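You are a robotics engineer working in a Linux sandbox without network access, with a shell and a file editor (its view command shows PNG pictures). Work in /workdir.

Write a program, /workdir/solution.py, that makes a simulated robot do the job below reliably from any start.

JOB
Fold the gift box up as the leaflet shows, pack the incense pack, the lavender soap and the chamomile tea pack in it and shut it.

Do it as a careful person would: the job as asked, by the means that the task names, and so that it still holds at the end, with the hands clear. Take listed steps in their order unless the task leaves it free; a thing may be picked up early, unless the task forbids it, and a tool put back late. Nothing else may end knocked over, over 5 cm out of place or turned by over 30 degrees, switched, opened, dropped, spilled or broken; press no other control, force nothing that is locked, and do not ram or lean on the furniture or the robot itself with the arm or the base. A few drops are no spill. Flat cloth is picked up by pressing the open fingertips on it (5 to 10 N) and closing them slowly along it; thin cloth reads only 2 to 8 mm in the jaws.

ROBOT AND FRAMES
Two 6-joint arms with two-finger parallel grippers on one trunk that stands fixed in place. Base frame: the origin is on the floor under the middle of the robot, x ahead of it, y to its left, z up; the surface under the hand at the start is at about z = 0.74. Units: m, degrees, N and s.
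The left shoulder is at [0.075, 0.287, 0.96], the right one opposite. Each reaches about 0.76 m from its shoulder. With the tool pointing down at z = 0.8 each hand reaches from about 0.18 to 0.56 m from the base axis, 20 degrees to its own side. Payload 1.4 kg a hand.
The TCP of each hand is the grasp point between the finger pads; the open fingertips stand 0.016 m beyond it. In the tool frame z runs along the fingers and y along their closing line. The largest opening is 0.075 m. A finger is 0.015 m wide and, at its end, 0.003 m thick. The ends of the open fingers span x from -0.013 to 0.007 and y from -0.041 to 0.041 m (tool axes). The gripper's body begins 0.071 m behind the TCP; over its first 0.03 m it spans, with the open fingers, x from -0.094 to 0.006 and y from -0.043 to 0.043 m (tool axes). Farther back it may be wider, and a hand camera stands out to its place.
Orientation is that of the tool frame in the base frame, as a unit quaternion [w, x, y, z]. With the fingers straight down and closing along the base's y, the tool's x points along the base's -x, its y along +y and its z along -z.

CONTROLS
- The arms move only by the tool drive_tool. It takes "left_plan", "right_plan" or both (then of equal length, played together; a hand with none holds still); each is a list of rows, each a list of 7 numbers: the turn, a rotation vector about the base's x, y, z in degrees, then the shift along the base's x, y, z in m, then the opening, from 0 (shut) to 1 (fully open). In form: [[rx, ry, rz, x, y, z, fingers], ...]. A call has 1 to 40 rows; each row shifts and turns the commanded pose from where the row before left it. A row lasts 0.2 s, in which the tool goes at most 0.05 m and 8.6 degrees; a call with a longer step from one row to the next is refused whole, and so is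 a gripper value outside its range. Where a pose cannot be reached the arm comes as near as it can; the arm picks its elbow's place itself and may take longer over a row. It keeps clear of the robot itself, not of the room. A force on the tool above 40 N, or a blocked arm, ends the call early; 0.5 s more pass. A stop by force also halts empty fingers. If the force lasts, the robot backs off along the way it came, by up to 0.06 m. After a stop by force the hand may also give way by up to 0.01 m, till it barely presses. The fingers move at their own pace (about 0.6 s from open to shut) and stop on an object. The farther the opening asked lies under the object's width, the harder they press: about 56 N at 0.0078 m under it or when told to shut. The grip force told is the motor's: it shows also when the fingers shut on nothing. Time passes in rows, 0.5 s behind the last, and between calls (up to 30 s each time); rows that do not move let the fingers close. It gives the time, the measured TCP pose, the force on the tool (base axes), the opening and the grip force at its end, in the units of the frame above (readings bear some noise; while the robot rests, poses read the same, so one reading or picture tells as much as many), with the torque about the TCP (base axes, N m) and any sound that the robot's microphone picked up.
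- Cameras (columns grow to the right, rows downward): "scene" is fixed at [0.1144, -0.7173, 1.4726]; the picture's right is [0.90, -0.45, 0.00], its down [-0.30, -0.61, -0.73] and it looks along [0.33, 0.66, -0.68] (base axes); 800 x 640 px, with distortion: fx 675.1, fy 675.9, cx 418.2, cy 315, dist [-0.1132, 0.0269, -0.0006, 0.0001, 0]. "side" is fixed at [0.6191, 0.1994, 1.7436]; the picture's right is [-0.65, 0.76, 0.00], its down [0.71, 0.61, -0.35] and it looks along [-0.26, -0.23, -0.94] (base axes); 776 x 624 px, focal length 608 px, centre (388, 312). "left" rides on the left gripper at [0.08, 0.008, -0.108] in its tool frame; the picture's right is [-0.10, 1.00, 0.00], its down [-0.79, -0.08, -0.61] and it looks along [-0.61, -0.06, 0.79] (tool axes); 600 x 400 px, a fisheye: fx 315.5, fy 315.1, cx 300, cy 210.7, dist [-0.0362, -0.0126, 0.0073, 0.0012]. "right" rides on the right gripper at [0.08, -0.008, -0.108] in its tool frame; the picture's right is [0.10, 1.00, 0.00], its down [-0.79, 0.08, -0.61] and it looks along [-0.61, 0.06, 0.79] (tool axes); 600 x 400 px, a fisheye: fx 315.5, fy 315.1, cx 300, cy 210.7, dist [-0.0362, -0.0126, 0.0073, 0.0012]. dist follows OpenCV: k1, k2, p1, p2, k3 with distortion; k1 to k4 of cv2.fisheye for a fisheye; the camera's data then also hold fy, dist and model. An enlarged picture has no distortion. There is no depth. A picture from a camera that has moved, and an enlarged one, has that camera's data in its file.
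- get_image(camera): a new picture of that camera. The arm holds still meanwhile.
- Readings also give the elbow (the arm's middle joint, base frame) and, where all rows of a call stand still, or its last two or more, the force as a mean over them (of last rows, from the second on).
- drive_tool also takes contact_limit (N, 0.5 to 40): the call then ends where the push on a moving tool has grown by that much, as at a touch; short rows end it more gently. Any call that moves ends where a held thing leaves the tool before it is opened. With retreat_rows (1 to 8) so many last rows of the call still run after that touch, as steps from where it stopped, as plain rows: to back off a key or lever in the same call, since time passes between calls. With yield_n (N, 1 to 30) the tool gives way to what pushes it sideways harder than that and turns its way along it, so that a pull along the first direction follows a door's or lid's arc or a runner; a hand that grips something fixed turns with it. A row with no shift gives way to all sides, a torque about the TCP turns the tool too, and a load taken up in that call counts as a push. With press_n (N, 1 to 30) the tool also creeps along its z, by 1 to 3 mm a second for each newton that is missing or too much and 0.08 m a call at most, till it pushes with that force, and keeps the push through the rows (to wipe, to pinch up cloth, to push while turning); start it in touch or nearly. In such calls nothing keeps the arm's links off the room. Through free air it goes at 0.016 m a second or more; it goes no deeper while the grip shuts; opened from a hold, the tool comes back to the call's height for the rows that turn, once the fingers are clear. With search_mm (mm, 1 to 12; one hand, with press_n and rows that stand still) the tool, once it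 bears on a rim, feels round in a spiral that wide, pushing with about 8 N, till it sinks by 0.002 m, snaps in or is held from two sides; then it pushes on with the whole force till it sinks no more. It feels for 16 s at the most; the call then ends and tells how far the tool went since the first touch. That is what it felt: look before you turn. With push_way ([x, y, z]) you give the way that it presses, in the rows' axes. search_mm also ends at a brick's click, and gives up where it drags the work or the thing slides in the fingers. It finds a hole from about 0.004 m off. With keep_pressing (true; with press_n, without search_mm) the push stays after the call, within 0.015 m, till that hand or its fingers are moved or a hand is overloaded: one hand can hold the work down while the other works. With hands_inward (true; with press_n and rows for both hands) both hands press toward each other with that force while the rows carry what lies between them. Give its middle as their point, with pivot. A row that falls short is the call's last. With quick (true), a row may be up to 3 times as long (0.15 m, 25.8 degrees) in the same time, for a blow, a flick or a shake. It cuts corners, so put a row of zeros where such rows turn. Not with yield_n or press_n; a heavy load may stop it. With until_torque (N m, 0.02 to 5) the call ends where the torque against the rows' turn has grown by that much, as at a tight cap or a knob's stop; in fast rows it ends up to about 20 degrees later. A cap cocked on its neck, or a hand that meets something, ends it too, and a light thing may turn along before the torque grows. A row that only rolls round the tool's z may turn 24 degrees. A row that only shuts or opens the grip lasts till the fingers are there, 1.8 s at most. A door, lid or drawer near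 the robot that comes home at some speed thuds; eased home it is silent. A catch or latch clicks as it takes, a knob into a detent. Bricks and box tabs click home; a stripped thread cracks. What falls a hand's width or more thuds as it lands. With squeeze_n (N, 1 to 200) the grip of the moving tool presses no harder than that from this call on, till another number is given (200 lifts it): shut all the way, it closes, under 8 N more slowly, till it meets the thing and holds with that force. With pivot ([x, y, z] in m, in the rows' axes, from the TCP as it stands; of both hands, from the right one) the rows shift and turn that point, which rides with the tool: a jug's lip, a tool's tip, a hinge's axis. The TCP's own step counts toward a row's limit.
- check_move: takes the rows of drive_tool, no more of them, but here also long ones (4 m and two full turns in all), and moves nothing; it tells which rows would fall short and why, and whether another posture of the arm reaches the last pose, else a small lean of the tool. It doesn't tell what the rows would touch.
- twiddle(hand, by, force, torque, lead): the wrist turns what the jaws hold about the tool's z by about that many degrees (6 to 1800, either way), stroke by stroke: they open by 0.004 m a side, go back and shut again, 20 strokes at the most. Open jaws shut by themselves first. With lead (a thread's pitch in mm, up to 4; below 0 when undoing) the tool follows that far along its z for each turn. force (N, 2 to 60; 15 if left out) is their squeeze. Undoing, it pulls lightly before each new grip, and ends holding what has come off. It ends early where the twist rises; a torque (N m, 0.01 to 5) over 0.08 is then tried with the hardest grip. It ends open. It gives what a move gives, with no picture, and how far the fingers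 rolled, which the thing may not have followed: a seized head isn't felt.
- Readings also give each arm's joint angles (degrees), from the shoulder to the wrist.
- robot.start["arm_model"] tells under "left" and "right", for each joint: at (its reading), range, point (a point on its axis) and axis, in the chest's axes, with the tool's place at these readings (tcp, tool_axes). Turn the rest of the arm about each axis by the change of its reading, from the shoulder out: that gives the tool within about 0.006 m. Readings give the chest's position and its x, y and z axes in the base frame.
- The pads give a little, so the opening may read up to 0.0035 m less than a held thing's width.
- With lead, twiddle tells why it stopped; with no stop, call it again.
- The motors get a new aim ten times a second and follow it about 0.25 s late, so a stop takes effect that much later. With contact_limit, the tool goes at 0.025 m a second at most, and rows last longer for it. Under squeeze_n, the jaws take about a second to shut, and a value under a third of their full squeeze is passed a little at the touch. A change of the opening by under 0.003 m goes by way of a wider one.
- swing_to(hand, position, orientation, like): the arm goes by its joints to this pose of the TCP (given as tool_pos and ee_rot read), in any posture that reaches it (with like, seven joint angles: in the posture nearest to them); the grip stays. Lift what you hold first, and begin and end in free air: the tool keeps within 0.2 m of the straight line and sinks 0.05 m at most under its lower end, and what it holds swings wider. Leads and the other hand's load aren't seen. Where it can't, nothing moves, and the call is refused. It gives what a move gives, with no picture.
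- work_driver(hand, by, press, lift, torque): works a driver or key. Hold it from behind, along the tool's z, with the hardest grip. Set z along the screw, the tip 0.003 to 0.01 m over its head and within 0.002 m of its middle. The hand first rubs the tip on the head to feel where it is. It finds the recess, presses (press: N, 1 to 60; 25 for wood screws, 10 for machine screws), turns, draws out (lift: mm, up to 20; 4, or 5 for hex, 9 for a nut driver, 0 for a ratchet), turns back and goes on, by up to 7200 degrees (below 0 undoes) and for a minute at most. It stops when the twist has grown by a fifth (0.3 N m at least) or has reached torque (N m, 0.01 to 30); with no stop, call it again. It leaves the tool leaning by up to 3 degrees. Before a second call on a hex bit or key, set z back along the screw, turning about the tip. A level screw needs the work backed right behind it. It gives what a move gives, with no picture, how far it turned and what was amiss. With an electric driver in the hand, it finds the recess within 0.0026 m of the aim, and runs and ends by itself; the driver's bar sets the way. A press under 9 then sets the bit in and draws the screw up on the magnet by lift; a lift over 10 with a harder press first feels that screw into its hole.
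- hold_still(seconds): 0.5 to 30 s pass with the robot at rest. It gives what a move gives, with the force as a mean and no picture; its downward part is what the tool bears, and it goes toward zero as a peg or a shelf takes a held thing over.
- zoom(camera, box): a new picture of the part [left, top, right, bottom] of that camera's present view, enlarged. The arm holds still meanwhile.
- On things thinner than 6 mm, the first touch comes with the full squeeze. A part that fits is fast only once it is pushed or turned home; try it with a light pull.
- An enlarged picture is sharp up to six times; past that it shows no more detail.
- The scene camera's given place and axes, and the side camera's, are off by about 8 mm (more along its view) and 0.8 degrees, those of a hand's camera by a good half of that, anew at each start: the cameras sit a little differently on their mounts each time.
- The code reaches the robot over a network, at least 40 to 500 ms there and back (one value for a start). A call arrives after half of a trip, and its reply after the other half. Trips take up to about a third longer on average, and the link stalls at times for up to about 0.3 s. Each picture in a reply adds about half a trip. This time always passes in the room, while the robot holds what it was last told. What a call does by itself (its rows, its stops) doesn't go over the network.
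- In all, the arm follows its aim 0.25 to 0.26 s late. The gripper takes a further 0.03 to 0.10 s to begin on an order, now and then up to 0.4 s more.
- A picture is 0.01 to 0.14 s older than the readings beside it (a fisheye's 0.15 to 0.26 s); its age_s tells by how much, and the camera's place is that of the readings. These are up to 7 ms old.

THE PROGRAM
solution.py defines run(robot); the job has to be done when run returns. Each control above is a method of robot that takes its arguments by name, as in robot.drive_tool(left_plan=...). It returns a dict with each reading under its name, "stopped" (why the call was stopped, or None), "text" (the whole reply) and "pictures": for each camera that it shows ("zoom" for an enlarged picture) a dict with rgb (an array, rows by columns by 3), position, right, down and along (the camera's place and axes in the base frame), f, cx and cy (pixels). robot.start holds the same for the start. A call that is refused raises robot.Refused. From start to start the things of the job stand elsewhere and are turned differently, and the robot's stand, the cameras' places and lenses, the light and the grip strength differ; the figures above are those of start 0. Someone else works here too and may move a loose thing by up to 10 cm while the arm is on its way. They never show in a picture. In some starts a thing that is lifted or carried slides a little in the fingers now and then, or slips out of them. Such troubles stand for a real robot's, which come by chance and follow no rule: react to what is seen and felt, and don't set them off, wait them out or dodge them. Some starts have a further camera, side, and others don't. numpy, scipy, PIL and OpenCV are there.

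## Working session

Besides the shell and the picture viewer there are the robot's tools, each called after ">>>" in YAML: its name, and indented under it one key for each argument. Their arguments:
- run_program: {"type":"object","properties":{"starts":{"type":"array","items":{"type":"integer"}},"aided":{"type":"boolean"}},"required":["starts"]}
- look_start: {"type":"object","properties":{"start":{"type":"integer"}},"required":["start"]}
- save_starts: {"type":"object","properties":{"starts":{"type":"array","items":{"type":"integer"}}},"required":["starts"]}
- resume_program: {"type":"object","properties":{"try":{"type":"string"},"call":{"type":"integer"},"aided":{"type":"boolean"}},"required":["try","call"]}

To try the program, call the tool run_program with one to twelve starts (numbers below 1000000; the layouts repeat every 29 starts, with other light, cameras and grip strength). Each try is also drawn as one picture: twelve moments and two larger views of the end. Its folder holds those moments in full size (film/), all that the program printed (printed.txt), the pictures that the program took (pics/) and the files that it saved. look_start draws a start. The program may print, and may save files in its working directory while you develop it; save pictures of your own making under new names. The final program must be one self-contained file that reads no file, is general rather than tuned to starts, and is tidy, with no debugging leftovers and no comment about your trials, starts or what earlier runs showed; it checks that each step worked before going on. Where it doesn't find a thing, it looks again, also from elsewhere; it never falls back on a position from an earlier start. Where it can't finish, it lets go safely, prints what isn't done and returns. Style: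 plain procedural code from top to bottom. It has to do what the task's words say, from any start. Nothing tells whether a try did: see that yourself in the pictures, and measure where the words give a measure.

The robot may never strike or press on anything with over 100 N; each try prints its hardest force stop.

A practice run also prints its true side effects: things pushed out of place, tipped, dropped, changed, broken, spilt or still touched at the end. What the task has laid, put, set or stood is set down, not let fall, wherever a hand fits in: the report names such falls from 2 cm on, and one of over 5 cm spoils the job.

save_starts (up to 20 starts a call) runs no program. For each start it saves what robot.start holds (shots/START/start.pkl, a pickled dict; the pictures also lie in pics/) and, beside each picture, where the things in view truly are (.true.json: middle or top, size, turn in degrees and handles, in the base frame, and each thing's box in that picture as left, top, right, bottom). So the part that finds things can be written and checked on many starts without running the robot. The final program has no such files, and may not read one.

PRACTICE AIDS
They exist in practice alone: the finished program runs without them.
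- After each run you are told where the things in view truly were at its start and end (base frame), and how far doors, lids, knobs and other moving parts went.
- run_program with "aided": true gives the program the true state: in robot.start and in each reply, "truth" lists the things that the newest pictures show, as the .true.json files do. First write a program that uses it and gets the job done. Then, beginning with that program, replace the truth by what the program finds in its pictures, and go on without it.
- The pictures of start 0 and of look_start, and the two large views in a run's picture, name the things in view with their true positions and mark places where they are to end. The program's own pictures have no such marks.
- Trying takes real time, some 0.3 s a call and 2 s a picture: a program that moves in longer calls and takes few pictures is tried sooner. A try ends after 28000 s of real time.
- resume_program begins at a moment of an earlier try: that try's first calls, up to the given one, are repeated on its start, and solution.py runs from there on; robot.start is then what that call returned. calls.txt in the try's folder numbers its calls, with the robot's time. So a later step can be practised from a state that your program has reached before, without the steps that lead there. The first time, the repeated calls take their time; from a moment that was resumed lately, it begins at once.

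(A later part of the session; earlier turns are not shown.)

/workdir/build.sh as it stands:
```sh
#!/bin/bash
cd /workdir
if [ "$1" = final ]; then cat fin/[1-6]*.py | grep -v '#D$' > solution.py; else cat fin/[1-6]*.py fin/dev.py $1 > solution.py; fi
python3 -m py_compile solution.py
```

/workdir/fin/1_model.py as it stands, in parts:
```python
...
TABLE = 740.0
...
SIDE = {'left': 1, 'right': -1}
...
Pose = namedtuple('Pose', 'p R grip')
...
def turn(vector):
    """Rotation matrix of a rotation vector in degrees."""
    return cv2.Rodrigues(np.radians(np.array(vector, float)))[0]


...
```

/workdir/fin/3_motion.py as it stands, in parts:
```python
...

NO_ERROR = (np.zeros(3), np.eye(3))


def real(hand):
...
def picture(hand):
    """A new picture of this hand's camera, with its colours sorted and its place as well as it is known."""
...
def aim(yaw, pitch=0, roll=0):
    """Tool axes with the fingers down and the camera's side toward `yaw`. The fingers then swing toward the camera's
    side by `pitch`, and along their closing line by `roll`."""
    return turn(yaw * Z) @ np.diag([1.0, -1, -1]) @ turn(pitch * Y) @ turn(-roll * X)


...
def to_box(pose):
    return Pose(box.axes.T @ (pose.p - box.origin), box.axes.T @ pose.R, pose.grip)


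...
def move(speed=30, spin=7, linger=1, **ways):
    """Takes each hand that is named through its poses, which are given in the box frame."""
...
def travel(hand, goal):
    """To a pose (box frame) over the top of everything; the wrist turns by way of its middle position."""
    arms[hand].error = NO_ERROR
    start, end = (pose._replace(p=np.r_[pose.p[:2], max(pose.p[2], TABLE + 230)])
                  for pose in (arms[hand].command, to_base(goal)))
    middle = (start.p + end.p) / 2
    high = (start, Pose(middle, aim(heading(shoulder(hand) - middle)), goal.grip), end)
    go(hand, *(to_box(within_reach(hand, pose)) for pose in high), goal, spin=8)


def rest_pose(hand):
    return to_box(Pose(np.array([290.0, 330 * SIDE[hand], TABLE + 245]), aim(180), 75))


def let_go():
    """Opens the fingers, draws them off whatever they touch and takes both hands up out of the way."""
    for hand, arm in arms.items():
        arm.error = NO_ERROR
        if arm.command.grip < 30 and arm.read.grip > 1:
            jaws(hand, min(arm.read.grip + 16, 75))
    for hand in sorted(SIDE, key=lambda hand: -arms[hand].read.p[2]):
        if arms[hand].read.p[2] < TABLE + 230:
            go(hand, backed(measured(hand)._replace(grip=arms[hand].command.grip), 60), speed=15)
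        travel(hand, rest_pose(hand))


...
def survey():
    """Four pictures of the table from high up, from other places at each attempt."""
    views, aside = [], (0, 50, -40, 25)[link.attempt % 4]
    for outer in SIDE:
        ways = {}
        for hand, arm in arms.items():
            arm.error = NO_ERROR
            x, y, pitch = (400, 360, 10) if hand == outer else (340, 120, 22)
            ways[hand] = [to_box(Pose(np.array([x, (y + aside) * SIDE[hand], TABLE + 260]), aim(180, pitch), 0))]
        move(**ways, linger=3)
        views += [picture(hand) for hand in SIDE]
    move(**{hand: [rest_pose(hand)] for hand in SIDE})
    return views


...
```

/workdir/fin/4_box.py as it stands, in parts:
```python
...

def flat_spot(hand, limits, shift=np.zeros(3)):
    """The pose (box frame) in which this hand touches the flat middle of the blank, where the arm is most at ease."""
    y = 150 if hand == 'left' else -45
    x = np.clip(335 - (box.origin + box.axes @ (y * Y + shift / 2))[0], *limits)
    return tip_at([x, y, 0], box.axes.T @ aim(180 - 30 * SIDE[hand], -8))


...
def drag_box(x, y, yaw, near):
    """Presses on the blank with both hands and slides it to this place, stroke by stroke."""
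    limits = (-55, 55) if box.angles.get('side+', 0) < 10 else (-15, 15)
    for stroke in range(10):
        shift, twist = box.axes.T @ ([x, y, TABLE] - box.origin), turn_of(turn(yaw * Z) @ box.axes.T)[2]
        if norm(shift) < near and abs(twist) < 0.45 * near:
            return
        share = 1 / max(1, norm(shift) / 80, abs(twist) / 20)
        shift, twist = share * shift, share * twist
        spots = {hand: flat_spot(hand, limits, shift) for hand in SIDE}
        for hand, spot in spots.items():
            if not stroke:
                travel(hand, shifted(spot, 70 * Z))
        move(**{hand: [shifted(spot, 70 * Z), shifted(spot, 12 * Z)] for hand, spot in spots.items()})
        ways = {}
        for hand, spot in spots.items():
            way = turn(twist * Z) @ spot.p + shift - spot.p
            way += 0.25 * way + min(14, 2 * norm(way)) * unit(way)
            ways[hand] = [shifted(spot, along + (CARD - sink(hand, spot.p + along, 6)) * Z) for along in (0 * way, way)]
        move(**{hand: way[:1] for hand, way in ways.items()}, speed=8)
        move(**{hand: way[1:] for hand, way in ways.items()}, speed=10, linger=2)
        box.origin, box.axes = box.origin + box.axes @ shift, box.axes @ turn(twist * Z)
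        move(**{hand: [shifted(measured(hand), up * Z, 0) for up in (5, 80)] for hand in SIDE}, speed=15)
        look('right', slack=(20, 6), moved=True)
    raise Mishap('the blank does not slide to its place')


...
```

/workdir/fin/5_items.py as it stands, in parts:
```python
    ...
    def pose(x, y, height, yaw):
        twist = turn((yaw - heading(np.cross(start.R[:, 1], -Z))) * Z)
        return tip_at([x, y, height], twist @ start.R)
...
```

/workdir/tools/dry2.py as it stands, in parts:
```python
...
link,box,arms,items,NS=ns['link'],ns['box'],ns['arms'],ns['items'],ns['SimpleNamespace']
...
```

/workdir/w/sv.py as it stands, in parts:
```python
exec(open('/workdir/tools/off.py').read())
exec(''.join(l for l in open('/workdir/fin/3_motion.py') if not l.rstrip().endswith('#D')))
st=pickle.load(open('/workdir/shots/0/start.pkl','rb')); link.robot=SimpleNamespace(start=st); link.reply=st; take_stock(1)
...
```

```bash
cd /workdir && python3 - <<'EOF'
import re
p='fin/3_motion.py'; s=open(p).read()
old=s[s.index("    views, aside = [], (0, 50"):s.index("    move(**{hand: [rest_pose(hand)] for hand in SIDE})\n    return views")]
new='''    views, aside = [], (0, 40, -40, 70)[link.attempt % 4]
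    for arm in arms.values():
        arm.error = NO_ERROR
    for x, y, outward, pitch in ((360, 290, -60, 8), (320, 240, 25, 0)):
        move(**{hand: [to_box(Pose(np.array([x, s * (y + aside), HIGH]), aim(180 + s * outward, pitch), 0))]
                for hand, s in SIDE.items()}, spin=8, linger=3)
        views += [picture(hand) for hand in SIDE]
'''
s=s.replace(old,new)
s=s.replace("max(pose.p[2], TABLE + 230)","max(pose.p[2], HIGH)").replace("330 * SIDE[hand], TABLE + 245]","330 * SIDE[hand], HIGH]").replace("read.p[2] < TABLE + 230:","read.p[2] < HIGH - 20:")
s=s.replace("NO_ERROR = (np.zeros(3), np.eye(3))\n","NO_ERROR = (np.zeros(3), np.eye(3))\nHIGH = TABLE + 245\n")
open(p,'w').write(s)
EOF
(for s in 0 2 4 6 8 10 12 14 16 18; do python3 tools/dry2.py $s skip; done > w/d0.txt 2>&1 &  for s in 1 3 5 7 9 11 13 15 17 19; do python3 tools/dry2.py $s skip; done > w/d1.txt 2>&1; wait); cat w/d0.txt w/d1.txt | grep -v "put.* \[\(372\|408\|336\)\.\|gift box is\|calls" | cut -c1-170
```

```text
start 0
  put lavende left [550. 340. 750.] -175
start 2
  put lavende left [490. 370. 750.] -171
  put chamomi left [340. 370. 750.] -166
  34 /4 drag_box  plate 7 ('hand3', 'plate', 'left', 2)
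  35 /3 drag_box  plate 6 ('hand3', 'plate', 'left', 1)
start 4
  put incense right [ 580. -370.  750.] 172
  put chamomi left [370. 370. 750.] -167
  40 /13 drag_box  plate -17 ('hand3', 'plate', 'left', 10)
  41 /7 drag_box  plate -16 ('hand3', 'plate', 'left', 0)
start 6
  11 /3 park/pick_up  plate 6 ('f-3', 'plate', 'left', 1)
  12 /2 park/pick_up/settle  plate 6 ('f-3', 'plate', 'left', 0)
  13 /4 park/pick_up/nudge  plate 6 ('f-3', 'plate', 'left', 2)
  put lavende left [340. 430. 750.] -155
start 8
  put incense right [ 610. -370.  750.] 173
  put lavende left [610. 310. 750.] -179
  put chamomi left [400. 370. 750.] -168
  47 /17 drag_box  plate 7 ('hand3', 'plate', 'left', 14)
  48 /7 drag_box  plate 7 ('hand3', 'plate', 'left', 0)
  51 /11 drag_box  plate 5 ('hand3', 'plate', 'left', 8)
  52 /7 drag_box  plate 5 ('hand3', 'plate', 'left', 0)
start 10
  put lavende left [580. 310. 750.] -179
  put chamomi left [400. 370. 750.] -168
  40 /10 drag_box  plate -0 ('hand3', 'plate', 'left', 7)
  41 /7 drag_box  plate -0 ('hand3', 'plate', 'left', 0)
start 12
  put incense right [ 520. -430.  750.] 164
  put lavende left [340. 370. 750.] -166
  put chamomi left [490. 370. 750.] -171
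start 14
  put incense right [ 370. -430.  750.] 157
  put chamomi left [490. 370. 750.] -171
start 16
  put incense right [ 340. -430.  750.] 155
  put lavende left [580. 310. 750.] -179
  put chamomi left [370. 370. 750.] -167
start 18
  put incense right [ 490. -430.  750.] 163
  put lavende left [610. 430. 750.] -167
start 1
  put lavende left [340. 370. 750.] -166
  put chamomi left [580. 310. 750.] -179
start 3
  put incense right [ 490. -430.  750.] 163
  put lavende left [610. 370. 750.] -173
  put chamomi left [460. 370. 750.] -170
  47 /13 drag_box  plate 6 ('hand3', 'plate', 'left', 10)
  48 /7 drag_box  plate 6 ('hand3', 'plate', 'left', 0)
start 5
  put incense right [ 580. -370.  750.] 172
  put chamomi left [490. 370. 750.] -171
start 7
  put incense right [ 520. -520.  750.] 154
  put chamomi left [430. 370. 750.] -169
start 9
  put incense right [ 430. -490.  750.] 153
  put lavende left [430. 370. 750.] -169
  put chamomi left [610. 310. 750.] -179
start 11
  put incense right [ 370. -430.  750.] 157
start 13
  put incense left [610. 430. 750.] 167
  put lavende right [ 340. -430.  750.] -155
  put chamomi right [ 580. -340.  750.] -176
start 15
  put lavende left [610. 310. 750.] -179
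  put chamomi left [460. 370. 750.] -170
  36 /15 drag_box  plate 5 ('hand3', 'plate', 'right', 12)
  37 /7 drag_box  plate 6 ('hand3', 'plate', 'right', 0)
start 17
  1 /11 find_blank/survey  joints (2, 'right', 0, [27, 15, 80, 86, 90, 20])
  put incense right [ 580. -400.  750.] 169
  put lavende left [610. 310. 750.] -179
  put chamomi left [490. 370. 750.] -171
  47 /14 drag_box  plate -6 ('hand3', 'plate', 'left', 11)
  48 /7 drag_box  plate -6 ('hand3', 'plate', 'left', 0)
start 19
  put incense right [ 430. -490.  750.] 153
  put lavende left [580. 310. 750.] -179
  put chamomi left [400. 370. 750.] -168
  44 /14 drag_box/travel  arms 14 ('wr2', 'hand1', 9)
```

```bash
cd /workdir && python3 - <<'EOF'
p='fin/4_box.py'; s=open(p).read()
s=s.replace('''def flat_spot(hand, limits, shift=np.zeros(3)):
    """The pose (box frame) in which this hand touches the flat middle of the blank, where the arm is most at ease."""
    y = 150 if hand == 'left' else -45
    x = np.clip(335 - (box.origin + box.axes @ (y * Y + shift / 2))[0], *limits)
''','''def flat_spot(hand, limits, shift=np.zeros(3), twist=0):
    """The pose (box frame) in which this hand touches the flat middle of the blank, where the arm will be most at ease
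    once the blank has been shifted and twisted by so much."""
    y = 150 if hand == 'left' else -45
    x = np.clip(345 - (box.origin + box.axes @ (turn(twist * Z) @ (y * Y) + shift))[0], *limits)
''').replace("flat_spot(hand, limits, shift) for hand in SIDE}","flat_spot(hand, limits, shift, twist) for hand in SIDE}")
open(p,'w').write(s)
EOF
(for s in 0 2 4 8 10 12 14 18; do python3 tools/dry2.py $s skip; done > w/d0.txt 2>&1 &  for s in  3 7 9 13 15 17 19; do python3 tools/dry2.py $s skip; done > w/d1.txt 2>&1; wait); cat w/d0.txt w/d1.txt | grep -v "put \|gift box is\|calls" | cut -c1-170;  python3 tools/dry2.py 3 retry | grep -v "put "
```

```text
start 0
start 2
  33 /18 drag_box/travel  arms 13 ('wr2', 'wr2', 16)
  34 /4 drag_box  arms 13 ('wr2', 'wr2', 0) plate 7 ('hand3', 'plate', 'left', 2)
  35 /3 drag_box  arms 12 ('wr2', 'wr2', 0) plate 6 ('hand3', 'plate', 'left', 1)
start 4
start 8
start 10
  36 /12 drag_box  arms 13 ('wr2', 'wr2', 2)
  40 /11 drag_box  arms 13 ('wr2', 'wr2', 3)
start 12
start 14
start 18
  36 /10 drag_box  arms 12 ('wr2', 'wr2', 2)
start 3
  47 /12 drag_box  arms 11 ('wr2', 'wr2', 5)
start 7
start 9
start 13
start 15
start 17
  1 /11 find_blank/survey  joints (2, 'right', 0, [27, 15, 80, 86, 90, 20])
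start 19
start 3
  68 /12 fold_side/drag_box  arms 11 ('wr2', 'wr2', 5)
  92 /15 fold_side  table -2 ('hand1', 'left', 12)
  124 /15 fold_side  table 1 ('hand1', 'left', 12)
The gift box is folded, packed and shut.
  calls 435 rows 4954
```

```bash
cd /workdir && python3 - <<'EOF'
p='fin/4_box.py'; s=open(p).read()
s=s.replace("y = 150 if hand == 'left' else -45","y = 160 if hand == 'left' else -45")
s=s.replace("aim(180 - 30 * SIDE[hand], -8))","aim(180 - 30 * SIDE[hand], -8, -8 * SIDE[hand]))")
s=s.replace("limits = (-55, 55) if","limits = (-60, 75) if")
open(p,'w').write(s)
EOF
(for s in 2 4 10 18; do python3 tools/dry2.py $s skip; done > w/d0.txt 2>&1 &  for s in  3 6 15 16 19; do python3 tools/dry2.py $s skip; done > w/d1.txt 2>&1; wait); cat w/d0.txt w/d1.txt | grep -v "put \|gift box is\|calls" | cut -c1-170; ./build.sh
```

```text
start 2
start 4
start 10
start 18
start 3
start 6
  11 /3 park/pick_up  plate 6 ('f-3', 'plate', 'left', 1)
  12 /2 park/pick_up/settle  plate 6 ('f-3', 'plate', 'left', 0)
  13 /4 park/pick_up/nudge  plate 6 ('f-3', 'plate', 'left', 2)
start 15
start 16
start 19
```

>>> run_program:
  starts: [5,13]
  aided: true

```text
start 5: the program ran to its end; ended at 1006 s after 389 calls; force stops 0; side effects: none; picture: runs/057_start5/film.png
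truly, at the start (base frame, m): gift box middle [0.361, -0.039, 0.741], turned 6.0 degrees; incense pack middle [0.547, -0.284, 0.75], turned -116.0 degrees; gift box inside top [0.361, -0.037, 0.743], turned 6.0 degrees; lavender soap middle [0.608, 0.24, 0.75], turned -173.0 degrees; chamomile tea pack middle [0.499, 0.307, 0.75], turned -33.0 degrees; gift box wall top middle [0.374, -0.172, 0.741], turned to -0.0 degrees (shut 90.0, open 0.0); gift box front wall middle [0.371, -0.144, 0.741], turned to -0.0 degrees (shut 90.0, open 0.0); gift box inner wall middle [0.377, -0.198, 0.741], turned to 0.0 degrees (shut 90.0, open 0.0); gift box left front ear middle [0.257, -0.157, 0.741], turned to -0.0 degrees (shut 90.0, open 0.0); gift box right front ear middle [0.487, -0.135, 0.741], turned to -0.0 degrees (shut 90.0, open 0.0); gift box left side middle [0.246, -0.051, 0.741], turned to 0.0 degrees (shut 90.0, open 0.0); gift box right side middle [0.476, -0.028, 0.741], turned to 0.0 degrees (shut 90.0, open 0.0); gift box back wall middle [0.35, 0.066, 0.741], turned to -0.0 degrees (shut 90.0, open 0.0); gift box left back ear middle [0.236, 0.054, 0.741], turned to 0.0 degrees (shut 90.0, open 0.0); gift box right back ear middle [0.465, 0.077, 0.741], turned to 0.0 degrees (shut 90.0, open 0.0); gift box lid flap middle [0.331, 0.262, 0.741], turned to 0.0 degrees (shut 90.0, open 0.0)
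truly, at the end (base frame, m): gift box middle [0.366, -0.051, 0.741], turned 4.0 degrees; incense pack middle [0.368, 0.0, 0.753], turned -175.0 degrees; gift box inside top [0.366, -0.049, 0.743], turned 4.0 degrees; lavender soap middle [0.403, -0.06, 0.753], turned 94.0 degrees; chamomile tea pack middle [0.33, -0.069, 0.753], turned -86.0 degrees; gift box wall top middle [0.372, -0.129, 0.79], turned to 82.0 degrees (shut 90.0, open 0.0); gift box left front ear middle [0.309, -0.133, 0.766], turned to 89.6 degrees (shut 90.0, open 0.0); gift box front wall middle [0.372, -0.132, 0.766], turned to 89.5 degrees (shut 90.0, open 0.0); gift box inner wall middle [0.371, -0.125, 0.767], turned to 97.0 degrees (shut 90.0, open 0.0); gift box lid flap middle [0.371, -0.12, 0.765], turned to 85.3 degrees (shut 90.0, open 0.0); gift box right front ear middle [0.434, -0.124, 0.766], turned to 89.6 degrees (shut 90.0, open 0.0); gift box left side middle [0.274, -0.057, 0.766], turned to 89.6 degrees (shut 90.0, open 0.0); gift box left lid wing middle [0.278, -0.052, 0.768], turned to 87.8 degrees (shut 90.0, open 0.0); gift box lid middle [0.365, -0.043, 0.787], turned to 94.5 degrees (shut 90.0, open 0.0); gift box back wall middle [0.36, 0.032, 0.766], turned to 87.5 degrees (shut 90.0, open 0.0); gift box left back ear middle [0.295, 0.023, 0.766], turned to 89.4 degrees (shut 90.0, open 0.0)
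truly, parts that move: gift box wall top turns from 90 (shut) to 0 (open) degrees: -0 at the start, -0.1 to 97.9 on the way, 82 at the end; gift box front wall turns from 90 (shut) to 0 (open) degrees: -0 at the start, -4.1 to 90.6 on the way, 89.5 at the end; gift box inner wall turns from 90 (shut) to 0 (open) degrees: 0 at the start, 0 to 107.6 on the way, 97 at the end; gift box left front ear turns from 90 (shut) to 0 (open) degrees: -0 at the start, -30.9 to 148.8 on the way, 89.6 at the end; gift box right front ear turns from 90 (shut) to 0 (open) degrees: -0 at the start, -30 to 148.8 on the way, 89.6 at the end; gift box left side turns from 90 (shut) to 0 (open) degrees: 0 at the start, 0 to 148.9 on the way, 89.6 at the end; gift box right side turns from 90 (shut) to 0 (open) degrees: 0 at the start, 0 to 148.7 on the way, 89.6 at the end; gift box back wall turns from 90 (shut) to 0 (open) degrees: -0 at the start, -3.7 to 90.5 on the way, 87.5 at the end
pack the chamomile tea pack: it is not where it was seen
The gift box is folded, packed and shut.

start 13: the program ran to its end; ended at 1170 s after 529 calls; force stops 0; side effects: none; picture: runs/057_start13/film.png
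truly, at the start (base frame, m): gift box middle [0.481, -0.05, 0.741], turned 163.0 degrees; incense pack middle [0.616, -0.328, 0.75], turned 11.0 degrees; gift box inside top [0.481, -0.052, 0.743], turned 163.0 degrees; lavender soap middle [0.322, 0.289, 0.75], turned 126.0 degrees; chamomile tea pack middle [0.553, 0.314, 0.75], turned -132.0 degrees; gift box right back ear middle [0.341, -0.118, 0.741], turned to 0.0 degrees (shut 90.0, open 0.0); gift box right front ear middle [0.401, 0.086, 0.741], turned to -0.0 degrees (shut 90.0, open 0.0); gift box right lid wing middle [0.321, -0.221, 0.741], turned to 0.0 degrees (shut 90.0, open 0.0); gift box right side middle [0.371, -0.017, 0.741], turned to 0.0 degrees (shut 90.0, open 0.0); gift box back wall middle [0.451, -0.152, 0.741], turned to -0.0 degrees (shut 90.0, open 0.0); gift box lid middle [0.423, -0.248, 0.741], turned to 0.0 degrees (shut 90.0, open 0.0); gift box wall top middle [0.52, 0.077, 0.741], turned to -0.0 degrees (shut 90.0, open 0.0); gift box inner wall middle [0.527, 0.103, 0.741], turned to 0.0 degrees (shut 90.0, open 0.0); gift box front wall middle [0.512, 0.051, 0.741], turned to -0.0 degrees (shut 90.0, open 0.0); gift box lid flap middle [0.395, -0.34, 0.741], turned to 0.0 degrees (shut 90.0, open 0.0); gift box left lid wing middle [0.523, -0.281, 0.741], turned to 0.0 degrees (shut 90.0, open 0.0)
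truly, at the end (base frame, m): gift box middle [0.402, 0.11, 0.741], turned 175.0 degrees; incense pack middle [0.415, 0.06, 0.758], turned 5.0 degrees; gift box inside top [0.402, 0.109, 0.743], turned 175.0 degrees; lavender soap middle [0.44, 0.129, 0.753], turned 86.0 degrees; chamomile tea pack middle [0.367, 0.132, 0.753], turned 84.0 degrees; gift box right lid wing middle [0.3, -0.009, 0.856], turned to 73.9 degrees (shut 90.0, open 0.0); gift box lid flap middle [0.387, -0.068, 0.936], turned to -3.1 degrees (shut 90.0, open 0.0); gift box lid middle [0.39, -0.032, 0.847], turned to 23.3 degrees (shut 90.0, open 0.0); gift box right back ear middle [0.331, 0.037, 0.766], turned to 87.9 degrees (shut 90.0, open 0.0); gift box right side middle [0.311, 0.118, 0.766], turned to 88.8 degrees (shut 90.0, open 0.0); gift box left lid wing middle [0.48, -0.024, 0.857], turned to 85.0 degrees (shut 90.0, open 0.0); gift box back wall middle [0.394, 0.012, 0.759], turned to 45.4 degrees (shut 90.0, open 0.0); gift box wall top middle [0.409, 0.189, 0.79], turned to 83.5 degrees (shut 90.0, open 0.0); gift box right front ear middle [0.346, 0.194, 0.766], turned to 89.9 degrees (shut 90.0, open 0.0); gift box left back ear middle [0.46, 0.026, 0.766], turned to 88.4 degrees (shut 90.0, open 0.0); gift box inner wall middle [0.409, 0.185, 0.767], turned to 95.6 degrees (shut 90.0, open 0.0)
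truly, parts that move: gift box right back ear turns from 90 (shut) to 0 (open) degrees: 0 at the start, -27 to 148.1 on the way, 87.9 at the end; gift box right front ear turns from 90 (shut) to 0 (open) degrees: -0 at the start, -26.5 to 149.3 on the way, 89.9 at the end; gift box right lid wing turns from 90 (shut) to 0 (open) degrees: 0 at the start, 0 to 145.6 on the way, 73.9 at the end; gift box right side turns from 90 (shut) to 0 (open) degrees: 0 at the start, 0 to 147.2 on the way, 88.8 at the end; gift box back wall turns from 90 (shut) to 0 (open) degrees: -0 at the start, -4.8 to 90.6 on the way, 45.4 at the end; gift box lid turns from 90 (shut) to 0 (open) degrees: 0 at the start, -1.2 to 45.9 on the way, 23.3 at the end; gift box wall top turns from 90 (shut) to 0 (open) degrees: -0 at the start, -0.3 to 97.9 on the way, 83.5 at the end; gift box inner wall turns from 90 (shut) to 0 (open) degrees: 0 at the start, -0.1 to 107.9 on the way, 95.6 at the end
fold the near side up: the fingers find no hold on the ear
shut the lid: the box is not as it was thought to be
shut the lid: the arm cannot follow its path
shut the lid: the arm cannot follow its path
shut the lid: the arm cannot follow its path
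Not done: shut the lid
let go: the arm cannot follow its path
let go: the arm cannot follow its path
let go: the arm cannot follow its path
let go: the arm cannot follow its path
```

View /workdir/runs/057_start5/film.png

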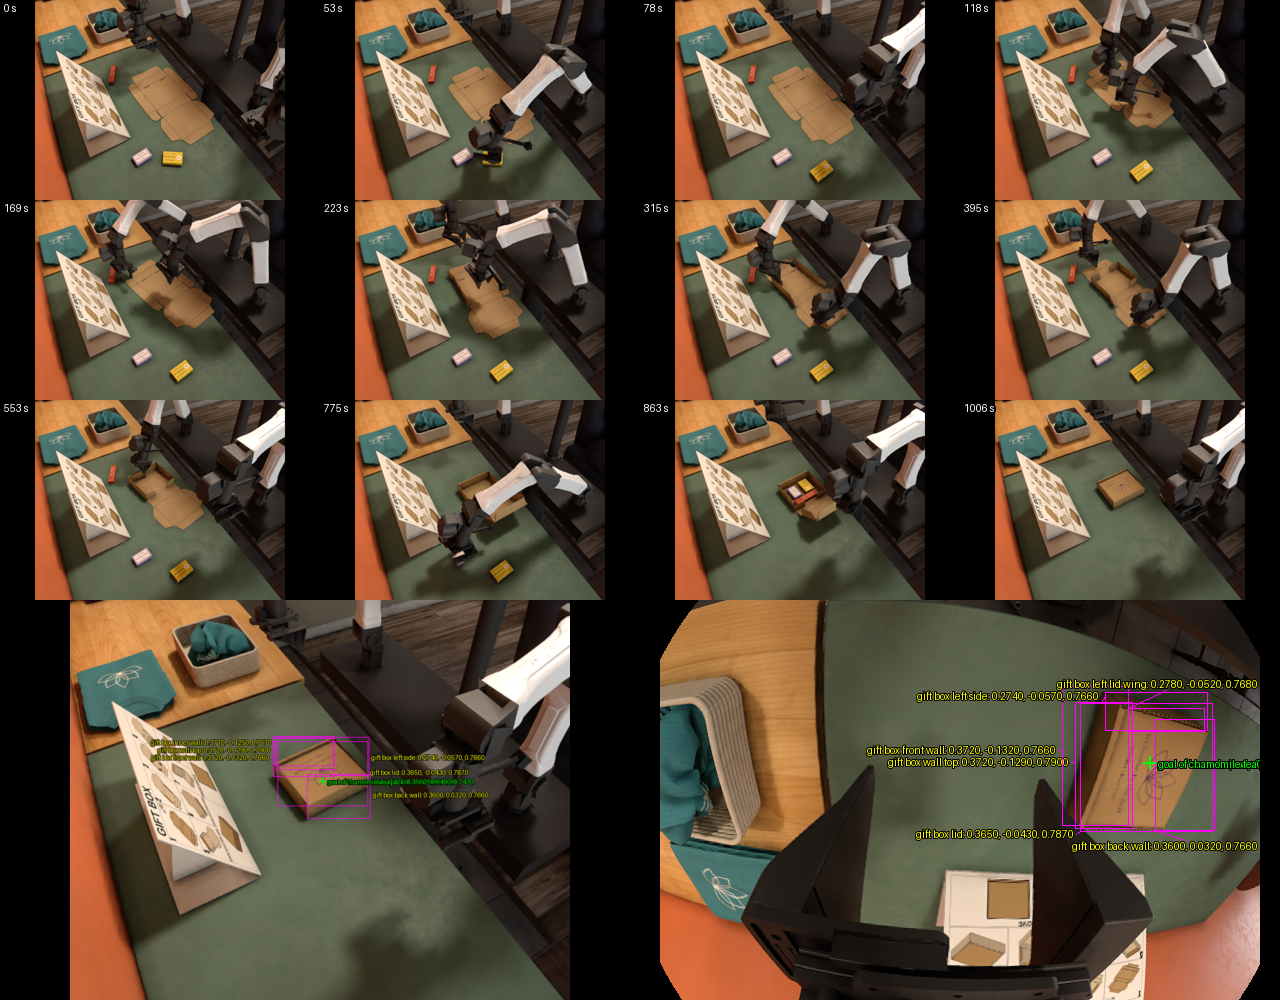

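```bash
cd /workdir; cat runs/057_start5/log.txt | cut -c1-150
```

```text
0 == find the blank 0
11 find_box [8299, 8302, 8003, 8009] est 357,-43,6 true 361,-39,6
11 item#3 survey incense q0.71 at 552,-315,750,62 inbox 163,-292,10 err 5,-31,0,-2
11 item#3 survey lavende q0.43 at 601,255,750,10 inbox 276,268,10 err -7,15,0,3
11 item#3 survey chamomi q0.76 at 494,318,750,-33 inbox 177,344,10 err -5,11,0,0
23 look#4 l n192 b0.00 d -4,-7,2 t 0,-1,-1 est 357,-43,6 true 361,-39,6
26 contrast 17.5 [ 3.5 -4.8]
26 contrast 27.2 [ 2.  -4.2]
26 look#6 l n170 b0.00 d -2,2,-1 t 0,0,0 est 363,-35,7 true 361,-39,6
36 look#7 r n171 b0.00 d 9,2,-2 t 2,0,6 est 366,-37,8 true 361,-39,6
39 contrast 23.1 [-1. -1.]
39 contrast 20.8 [-5.2 -1.2]
39 look#9 r n153 b0.00 d -1,-4,2 t 0,0,0 est 362,-42,2 true 361,-39,6
46 == clear the incense pack out of the way 0
46 == clear the lavender soap out of the way 0
46 == clear the chamomile tea pack out of the way 0
50 item#10 near chamomi q0.77 at 497,307,751,-32 inbox 146,340,11 err -2,0,1,1
53 item#11 near chamomi q0.79 at 498,307,751,-32 inbox 147,341,11 err -1,0,1,1
61 jaws l w48.9 tip 145,340,3 e 0,2,0 F 1,0,0 | 
70 jaws l w58.8 tip 144,405,10 e 1,1,1 F 0,0,0 | 
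72 item#12 near chamomi q0.82 at 494,372,750,190 inbox 145,405,10 err -1,1,0,2
78 == fold the far side up 0
96 look#13 r n174 b0.00 d 5,-2,1 t 2,-1,5 est 345,-100,14 true 343,-99,13
105 look#14 r n174 b0.00 d 4,-1,-1 t 0,0,5 est 345,-100,14 true 343,-99,13
113 look#15 r n173 b0.00 d 5,-1,0 t 0,0,5 est 345,-100,14 true 343,-99,13
122 look#16 r n176 b0.00 d 5,-2,0 t 0,0,5 est 345,-100,14 true 343,-100,13
131 look#17 r n173 b0.00 d 5,-1,0 t 0,0,5 est 345,-100,14 true 343,-100,13
140 look#18 r n175 b0.00 d 5,0,0 t 0,0,5 est 345,-100,14 true 343,-100,13
149 look#19 r n178 b0.00 d 5,-1,0 t 0,0,4 est 345,-100,14 true 342,-100,13
158 look#20 r n79 b0.01 d -10,-8,2 t 0,-1,0 est 344,-100,10 true 342,-100,13
162 look#21 r n69 b0.01 d 0,0,0 t 0,0,0 est 352,-91,10 true 342,-100,13
169 down r w43.1 tip 114,-141,0 e 2,-2,9 F -1,0,4 | 
171 jaws r w32.5 tip 117,-141,0 e 5,-1,9 F 1,0,3 | 
178 look#22 l n34 b0.00 d 4,-1,-1 t 0,-1,-5 side-0(0) side+54(53) est 352,-91,10 true 342,-104,18
184 STOP stopped in row 2 (right hand): the held thing left the tool; the commanded 
186 jaws l w2.0 tip 94,43,29 e -13,4,5 F 0,0,2 | side+64
188 jaws r w41.2 tip 116,-143,21 e 1,0,0 F 0,0,0 | 
192 look#23 l n28 b0.01 d 1,-1,1 t -1,-1,2 side+68(64) est 361,-89,10 true 342,-97,15
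211 dwell l w2.0 tip 77,31,22 e 10,-10,14 F 1,0,4 | ear+-30 side-3 side+149 rear+-30
218 jaws l w39.8 tip 98,43,28 e 5,1,0 F -2,2,0 | ear+-14 side+88 rear+-14
220 look#24 l n65 b0.00 d -6,-4,0 t 0,0,0 side-1(1) side+84(88) est 365,-100,0 true 370,-95,-1
220 == fold the near side up 0
227 look#25 r n87 b0.00 d 2,-1,2 t 0,0,4 est 371,-96,0 true 370,-95,-1
232 look#26 r n77 b0.00 d 0,0,-1 t 0,0,0 est 379,-104,-4 true 370,-95,-1
238 down r w43.3 tip -114,-141,0 e 0,0,1 F -1,1,5 | 
241 jaws r w32.8 tip -112,-140,0 e 1,1,1 F -1,0,4 | 
247 look#27 l n91 b0.00 d 8,-9,0 t 0,1,-3 side+84(88) side-50(50) est 379,-104,-4 true 375,-95,-2
254 STOP stopped in row 3 (right hand): the held thing left the tool; the commanded 
256 jaws l w2.2 tip -107,37,28 e 8,-3,5 F 0,0,0 | side-74
257 jaws r w40.6 tip -116,-149,25 e -2,-2,3 F 1,0,1 | 
262 look#28 l n44 b0.00 d -4,-1,0 t 1,-1,-1 side-77(75) est 364,-103,-4 true 368,-96,-1
281 dwell l w1.9 tip -65,36,20 e 3,-5,12 F -1,2,5 | ear--31 side-149 back2 rear--31
288 jaws l w40.0 tip -95,43,27 e -3,1,0 F -2,1,1 | ear--15 side-89 back0 rear--15
290 look#29 l n109 b0.01 d 4,3,0 t 0,0,-1 side+85(88) side-85(89) est 372,-105,13 true 367,-112,12
290 == fold the ears in 0
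304 look#30 r n89 b0.00 d 7,10,-1 t 0,0,5 side+85(88) side-85(89) ear+-14(-14) est 369,-107,14 true 368,-114,12
309 jaws r w2.0 tip 105,-120,32 e 2,0,1 F 0,0,3 | 
324 dwell r w2.0 tip 75,-39,30 e 4,2,-1 F -1,-1,2 | ear+149 side+91
328 jaws r w24.1 tip 50,-80,30 e 0,2,-1 F 0,1,0 | ear+84 side+89
333 look#31 r n66 b0.00 d 0,-2,2 t -1,0,0 side+86(89) side-85(88) ear--15(-15) est 369,-107,14 true 368,-115,12
338 jaws r w2.1 tip -98,-109,27 e 2,-1,-2 F -1,0,2 | ear-2
353 dwell r w2.1 tip -74,-48,32 e 3,4,3 F 3,3,4 | front2 ear-149 side-91 back-4
358 jaws r w24.0 tip -58,-80,29 e 3,1,0 F 1,1,1 | ear-86 side-89 back-0
363 look#32 r n96 b0.01 d -7,-3,-6 t 0,4,1 side+86(89) side-86(89) rear--14(-15) est 369,-107,14 true 366,-117,11
368 jaws r w2.2 tip -98,108,28 e 2,0,-1 F 1,0,0 | 
383 dwell r w2.2 tip -75,51,25 e 2,0,-4 F 0,1,-2 | rear-149
388 jaws r w23.8 tip -60,80,27 e 2,-1,-2 F -1,0,0 | rear-86
402 look#33 l n74 b0.00 d -4,10,0 t 0,1,0 side+85(88) side-86(88) rear+-14(-14) est 369,-107,14 true 370,-118,12
407 jaws l w1.9 tip 101,124,30 e -2,3,-1 F 0,2,-1 | front0 rear+-13
422 dwell l w1.9 tip 67,40,30 e -3,-1,-1 F 1,-3,0 | front-4 back1 rear+149
427 jaws l w24.2 tip 46,84,29 e -4,2,-2 F 1,-1,0 | front-1 rear+86
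434 == fold and lock the front wall 0
438 look#34 r n158 b0.01 d 5,1,4 t -1,-5,-1 front0(-1) top-0(0) est 369,-107,14 true 373,-116,13
444 look#35 r n41 b0.01 d 1,-5,0 t 1,2,-1 side+86(89) side-87(88) est 381,-119,8 true 373,-116,13
449 jaws r w2.0 tip 92,-41,21 e -1,1,-3 F 1,0,0 | 
465 jaws r w39.8 tip 92,-42,23 e 0,0,-1 F -2,-1,1 | front21 ear+88
471 look#36 r n156 b0.01 d 2,2,1 t -1,-2,2 front22(21) top0(1) est 379,-117,10 true 373,-116,13
480 look#37 r n121 b0.01 d -2,9,-1 t 0,0,0 est 382,-121,8 true 379,-124,13
498 low r w30.0 tip 8,-64,4 e 8,12,9 F -1,1,7 | top97 front90 inner57 ear-90 ear+90
505 STOP stopped in row 3 (right hand): the held thing left the tool; the commanded 
509 jaws r w8.8 tip 4,-76,6 e 4,2,3 F 1,0,0 | top75 inner105
510 jaws r w13.4 tip 4,-76,5 e 4,2,2 F 1,0,1 | top78 inner101
515 jaws r w8.8 tip -1,-79,21 e -1,0,-1 F 0,0,0 | 
517 stroke r w8.9 tip -1,-79,19 e -1,0,23 F -4,0,13 | 
519 jaws r w15.0 tip 1,-78,5 e 1,0,8 F 0,0,4 | top79 inner100
524 look#38 r n39 b0.02 d -2,2,0 t 1,0,0 est 382,-121,8 true 379,-131,12
528 >> heard: click, click
528 seat r w0.0 tip 1,-76,50 e -1,0,8 F 0,0,6 | top81 inner98
532 look#39 r n82 b0.00 d 4,-1,-1 t 0,2,0 est 387,-132,9 true 379,-131,12
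535 jaws r w30.0 tip 2,-81,70 e -1,-2,0 F 1,1,0 | 
539 == raise the back wall 0
543 look#40 r n105 b0.01 d 1,4,1 t 1,0,1 est 384,-131,8 true 379,-131,12
550 jaws r w8.7 tip -2,-78,16 e -2,1,0 F -2,-1,0 | 
572 look#41 l n89 b0.01 d 20,4,1 t 0,-2,-6 back18(17) lid-2(1) est 388,-118,7 true 384,-118,11
598 == fold the near wing 0
606 look#42 l n48 b0.05 d -2,1,0 t 0,0,0 back46(17) lid17(17) wing--0(1) est 400,-125,15 true 394,-127,20
612 jaws l w2.0 tip -113,168,140 e 0,2,2 F -2,0,1 | back17 rear-88 rear+88 lid17
628 dwell l w2.0 tip -64,157,147 e 1,2,3 F 0,1,2 | flap-13 lid22 wing-147
633 jaws l w23.9 tip -89,144,152 e 1,1,2 F 1,0,1 | flap-1 lid16 wing-84
634 == fold the far wing 0
640 look#43 l n63 b0.03 d 1,-12,0 t 1,0,1 back42(17) lid14(15) wing+0(1) est 385,-120,15 true 383,-123,19
647 jaws l w2.0 tip 114,185,130 e 1,2,2 F -1,1,0 | 
663 dwell l w2.0 tip 65,174,134 e 1,3,-1 F 2,-1,1 | flap-14 wing+148
668 jaws l w23.9 tip 90,164,144 e 0,3,2 F -1,0,0 | flap-1 wing+85
669 == fold the flap 0
674 look#44 l n37 b0.07 d 1,9,0 t -1,-1,0 back40(17) lid14(16) flap0(-1) est 372,-115,0 true 370,-116,5
681 jaws l w2.2 tip 0,221,172 e 0,1,0 F -1,-1,0 | 
697 dwell l w2.2 tip 5,249,97 e 4,1,6 F 0,2,1 | flap124
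701 jaws l w23.9 tip 2,235,140 e 2,3,0 F 1,1,-1 | flap74
707 == set the box down for packing 0
712 jaws r w13.9 tip 2,-79,18 e 2,0,2 F -1,-1,0 | back24
714 jaws r w29.8 tip 0,-80,16 e 0,-1,0 F 0,0,0 | 
720 look#45 r n61 b0.01 d -7,13,-1 t -1,0,0 est 372,-30,0 true 371,-32,4
720 look#46 r n67 b0.01 d -1,-1,0 t 1,0,-1 back25(24) est 379,-43,0 true 371,-32,4
727 == pack the incense pack 0
732 item#47 near incense q0.45 at 545,-288,744,59 inbox 166,-245,4 err -2,-4,-6,-5
735 item#48 near incense q0.51 at 545,-285,748,60 inbox 166,-242,8 err -2,-1,-2,-4
744 jaws r w29.4 tip 165,-241,2 e -1,-1,1 F -1,0,0 | 
749 look#49 r n35 b0.00 d 6,-12,-1 t 1,1,0 est 379,-43,0 true 371,-32,4
756 jaws r w39.4 tip 3,49,8 e 0,0,0 F 1,0,0 | 
760 jaws r w74.8 tip 3,48,78 e -1,-1,-1 F -1,-1,-1 | 
760 look#50 r n44 b0.00 d 3,-1,-1 t 0,1,1 est 373,-30,0 true 371,-32,4
760 item#51 near incense q0.17 at 379,17,755,1 inbox 6,47,15 err 5,2,2,-3
768 == pack the lavender soap 0
772 item#52 near lavende q0.44 at 609,240,746,9 inbox 237,269,6 err 1,0,-4,2
775 item#53 near lavende q0.48 at 612,239,746,9 inbox 240,268,6 err 4,-1,-4,2
784 jaws l w45.9 tip 243,266,2 e 4,0,4 F 0,0,2 | 
790 look#54 l n35 b0.01 d 3,-1,0 t -1,-1,-5 est 373,-30,0 true 371,-32,4
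798 jaws l w55.5 tip 37,-21,7 e 1,1,1 F 1,0,1 | 
801 jaws l w74.4 tip 36,-21,73 e 0,1,-3 F 2,-1,0 | 
801 look#55 l n30 b0.01 d 1,-1,0 t 0,0,0 est 370,-33,5 true 371,-32,4
801 item#56 near lavende q0.10 at 407,-49,749,95 inbox 36,-19,9 err -1,-3,-4,1
809 == pack the chamomile tea pack 0
813 item#57 near chamomi q0.74 at 493,371,753,9 inbox 161,391,13 err -2,0,3,1
816 item#58 near chamomi q0.84 at 495,371,750,189 inbox 162,391,10 err 0,0,0,1
824 jaws l w48.9 tip 162,391,3 e 0,1,-1 F -2,0,0 | 
832 look#59 l n57 b0.04 d 5,-3,0 t 0,-1,-2 est 370,-33,5 true 366,-33,6
839 jaws l w58.7 tip -36,-20,7 e 2,1,-1 F 0,-1,1 | 
842 jaws l w74.7 tip -37,-17,72 e 1,4,-6 F 1,0,0 | 
842 look#60 l n63 b0.06 d -2,2,-2 t 0,-1,0 est 364,-29,8 true 366,-33,6
842 item#61 near chamomi None None
842 !! it is not where it was seen
842 == pack the chamomile tea pack 1
866 find_box [2522, 2521] est 372,-45,8 true 366,-33,6
866 item#65 survey incense q0.11 at 378,-8,750,3 inbox 11,35,10 err 11,-22,-3,-3
866 item#65 survey lavende q0.16 at 409,-65,750,94 inbox 34,-25,10 err 5,-20,-3,-2
866 item#65 survey chamomi q0.27 at 338,-67,750,92 inbox -37,-18,10 err 6,-11,-3,-4
883 look#66 l n56 b0.03 d 5,-12,-3 t -1,0,0 est 372,-45,8 true 366,-33,6
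883 item#67 near chamomi q0.29 at 331,-55,756,98 inbox -36,-17,16 err -1,1,3,2
892 == shut the lid 0
895 look#68 r n45 b0.01 d 0,-1,0 t 1,0,7 est 364,-34,8 true 366,-33,6
903 jaws r w8.7 tip 1,-76,16 e 1,2,0 F 0,0,1 | 
906 jaws r w14.2 tip 1,-81,16 e 1,-2,0 F 0,-2,1 | 
908 jaws r w29.7 tip 0,-79,16 e 0,-1,0 F -1,-1,2 | 
914 look#69 r n56 b0.02 d 2,15,-1 t -1,0,1 est 372,-30,0 true 365,-35,4
914 look#70 r n66 b0.01 d -5,0,0 t 1,1,-2 back24(24) est 372,-46,-1 true 365,-35,4
925 look#71 r n69 b0.01 d -2,-6,-1 t 1,1,-1 est 372,-46,-1 true 365,-35,4
929 look#72 l n59 b0.02 d 20,1,2 t 1,-3,-6 back22(24) lid16(15) est 373,-39,-1 true 365,-35,4
936 jaws r w9.3 tip -2,-80,36 e -2,-1,0 F -2,0,0 | 
949 60 l w0.1 tip 4,-11,115 e 4,1,6 F 0,1,1 | back90 lid56 wing+87 wing-87
952 65 l w0.1 tip 5,-16,107 e 5,2,10 F -2,2,3 | flap79 lid60
954 70 l w0.1 tip 6,-21,97 e 5,1,9 F 0,1,1 | flap96 lid66
957 75 l w0.1 tip 6,-24,90 e 6,1,10 F -1,3,3 | back88 flap99 lid72
959 82 l w0.1 tip 7,-27,75 e 6,1,8 F 1,2,2 | back86 flap97 lid83
961 87 l w0.1 tip 7,-29,66 e 7,0,9 F -1,1,5 | flap95 lid87
964 out l w0.1 tip 7,-32,59 e 7,-3,12 F 0,1,2 | flap89 lid90
981 press l w0.1 tip 7,-36,50 e 7,-2,13 F -1,3,5 | back90 lid93
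1000 look#73 l n37 b0.05 d 21,3,0 t 2,-1,-5 back89(88) lid92(94) est 373,-39,-1 true 366,-51,4
1006 END 315 calls {'top': 82, 'front': 90, 'inner': 97, 'ear-': 90, 'ear+': 90, 'side-': 90, 'side+': 90, 'back': 88, 'rear-': 89, 'rear+': 89, 'flap
```

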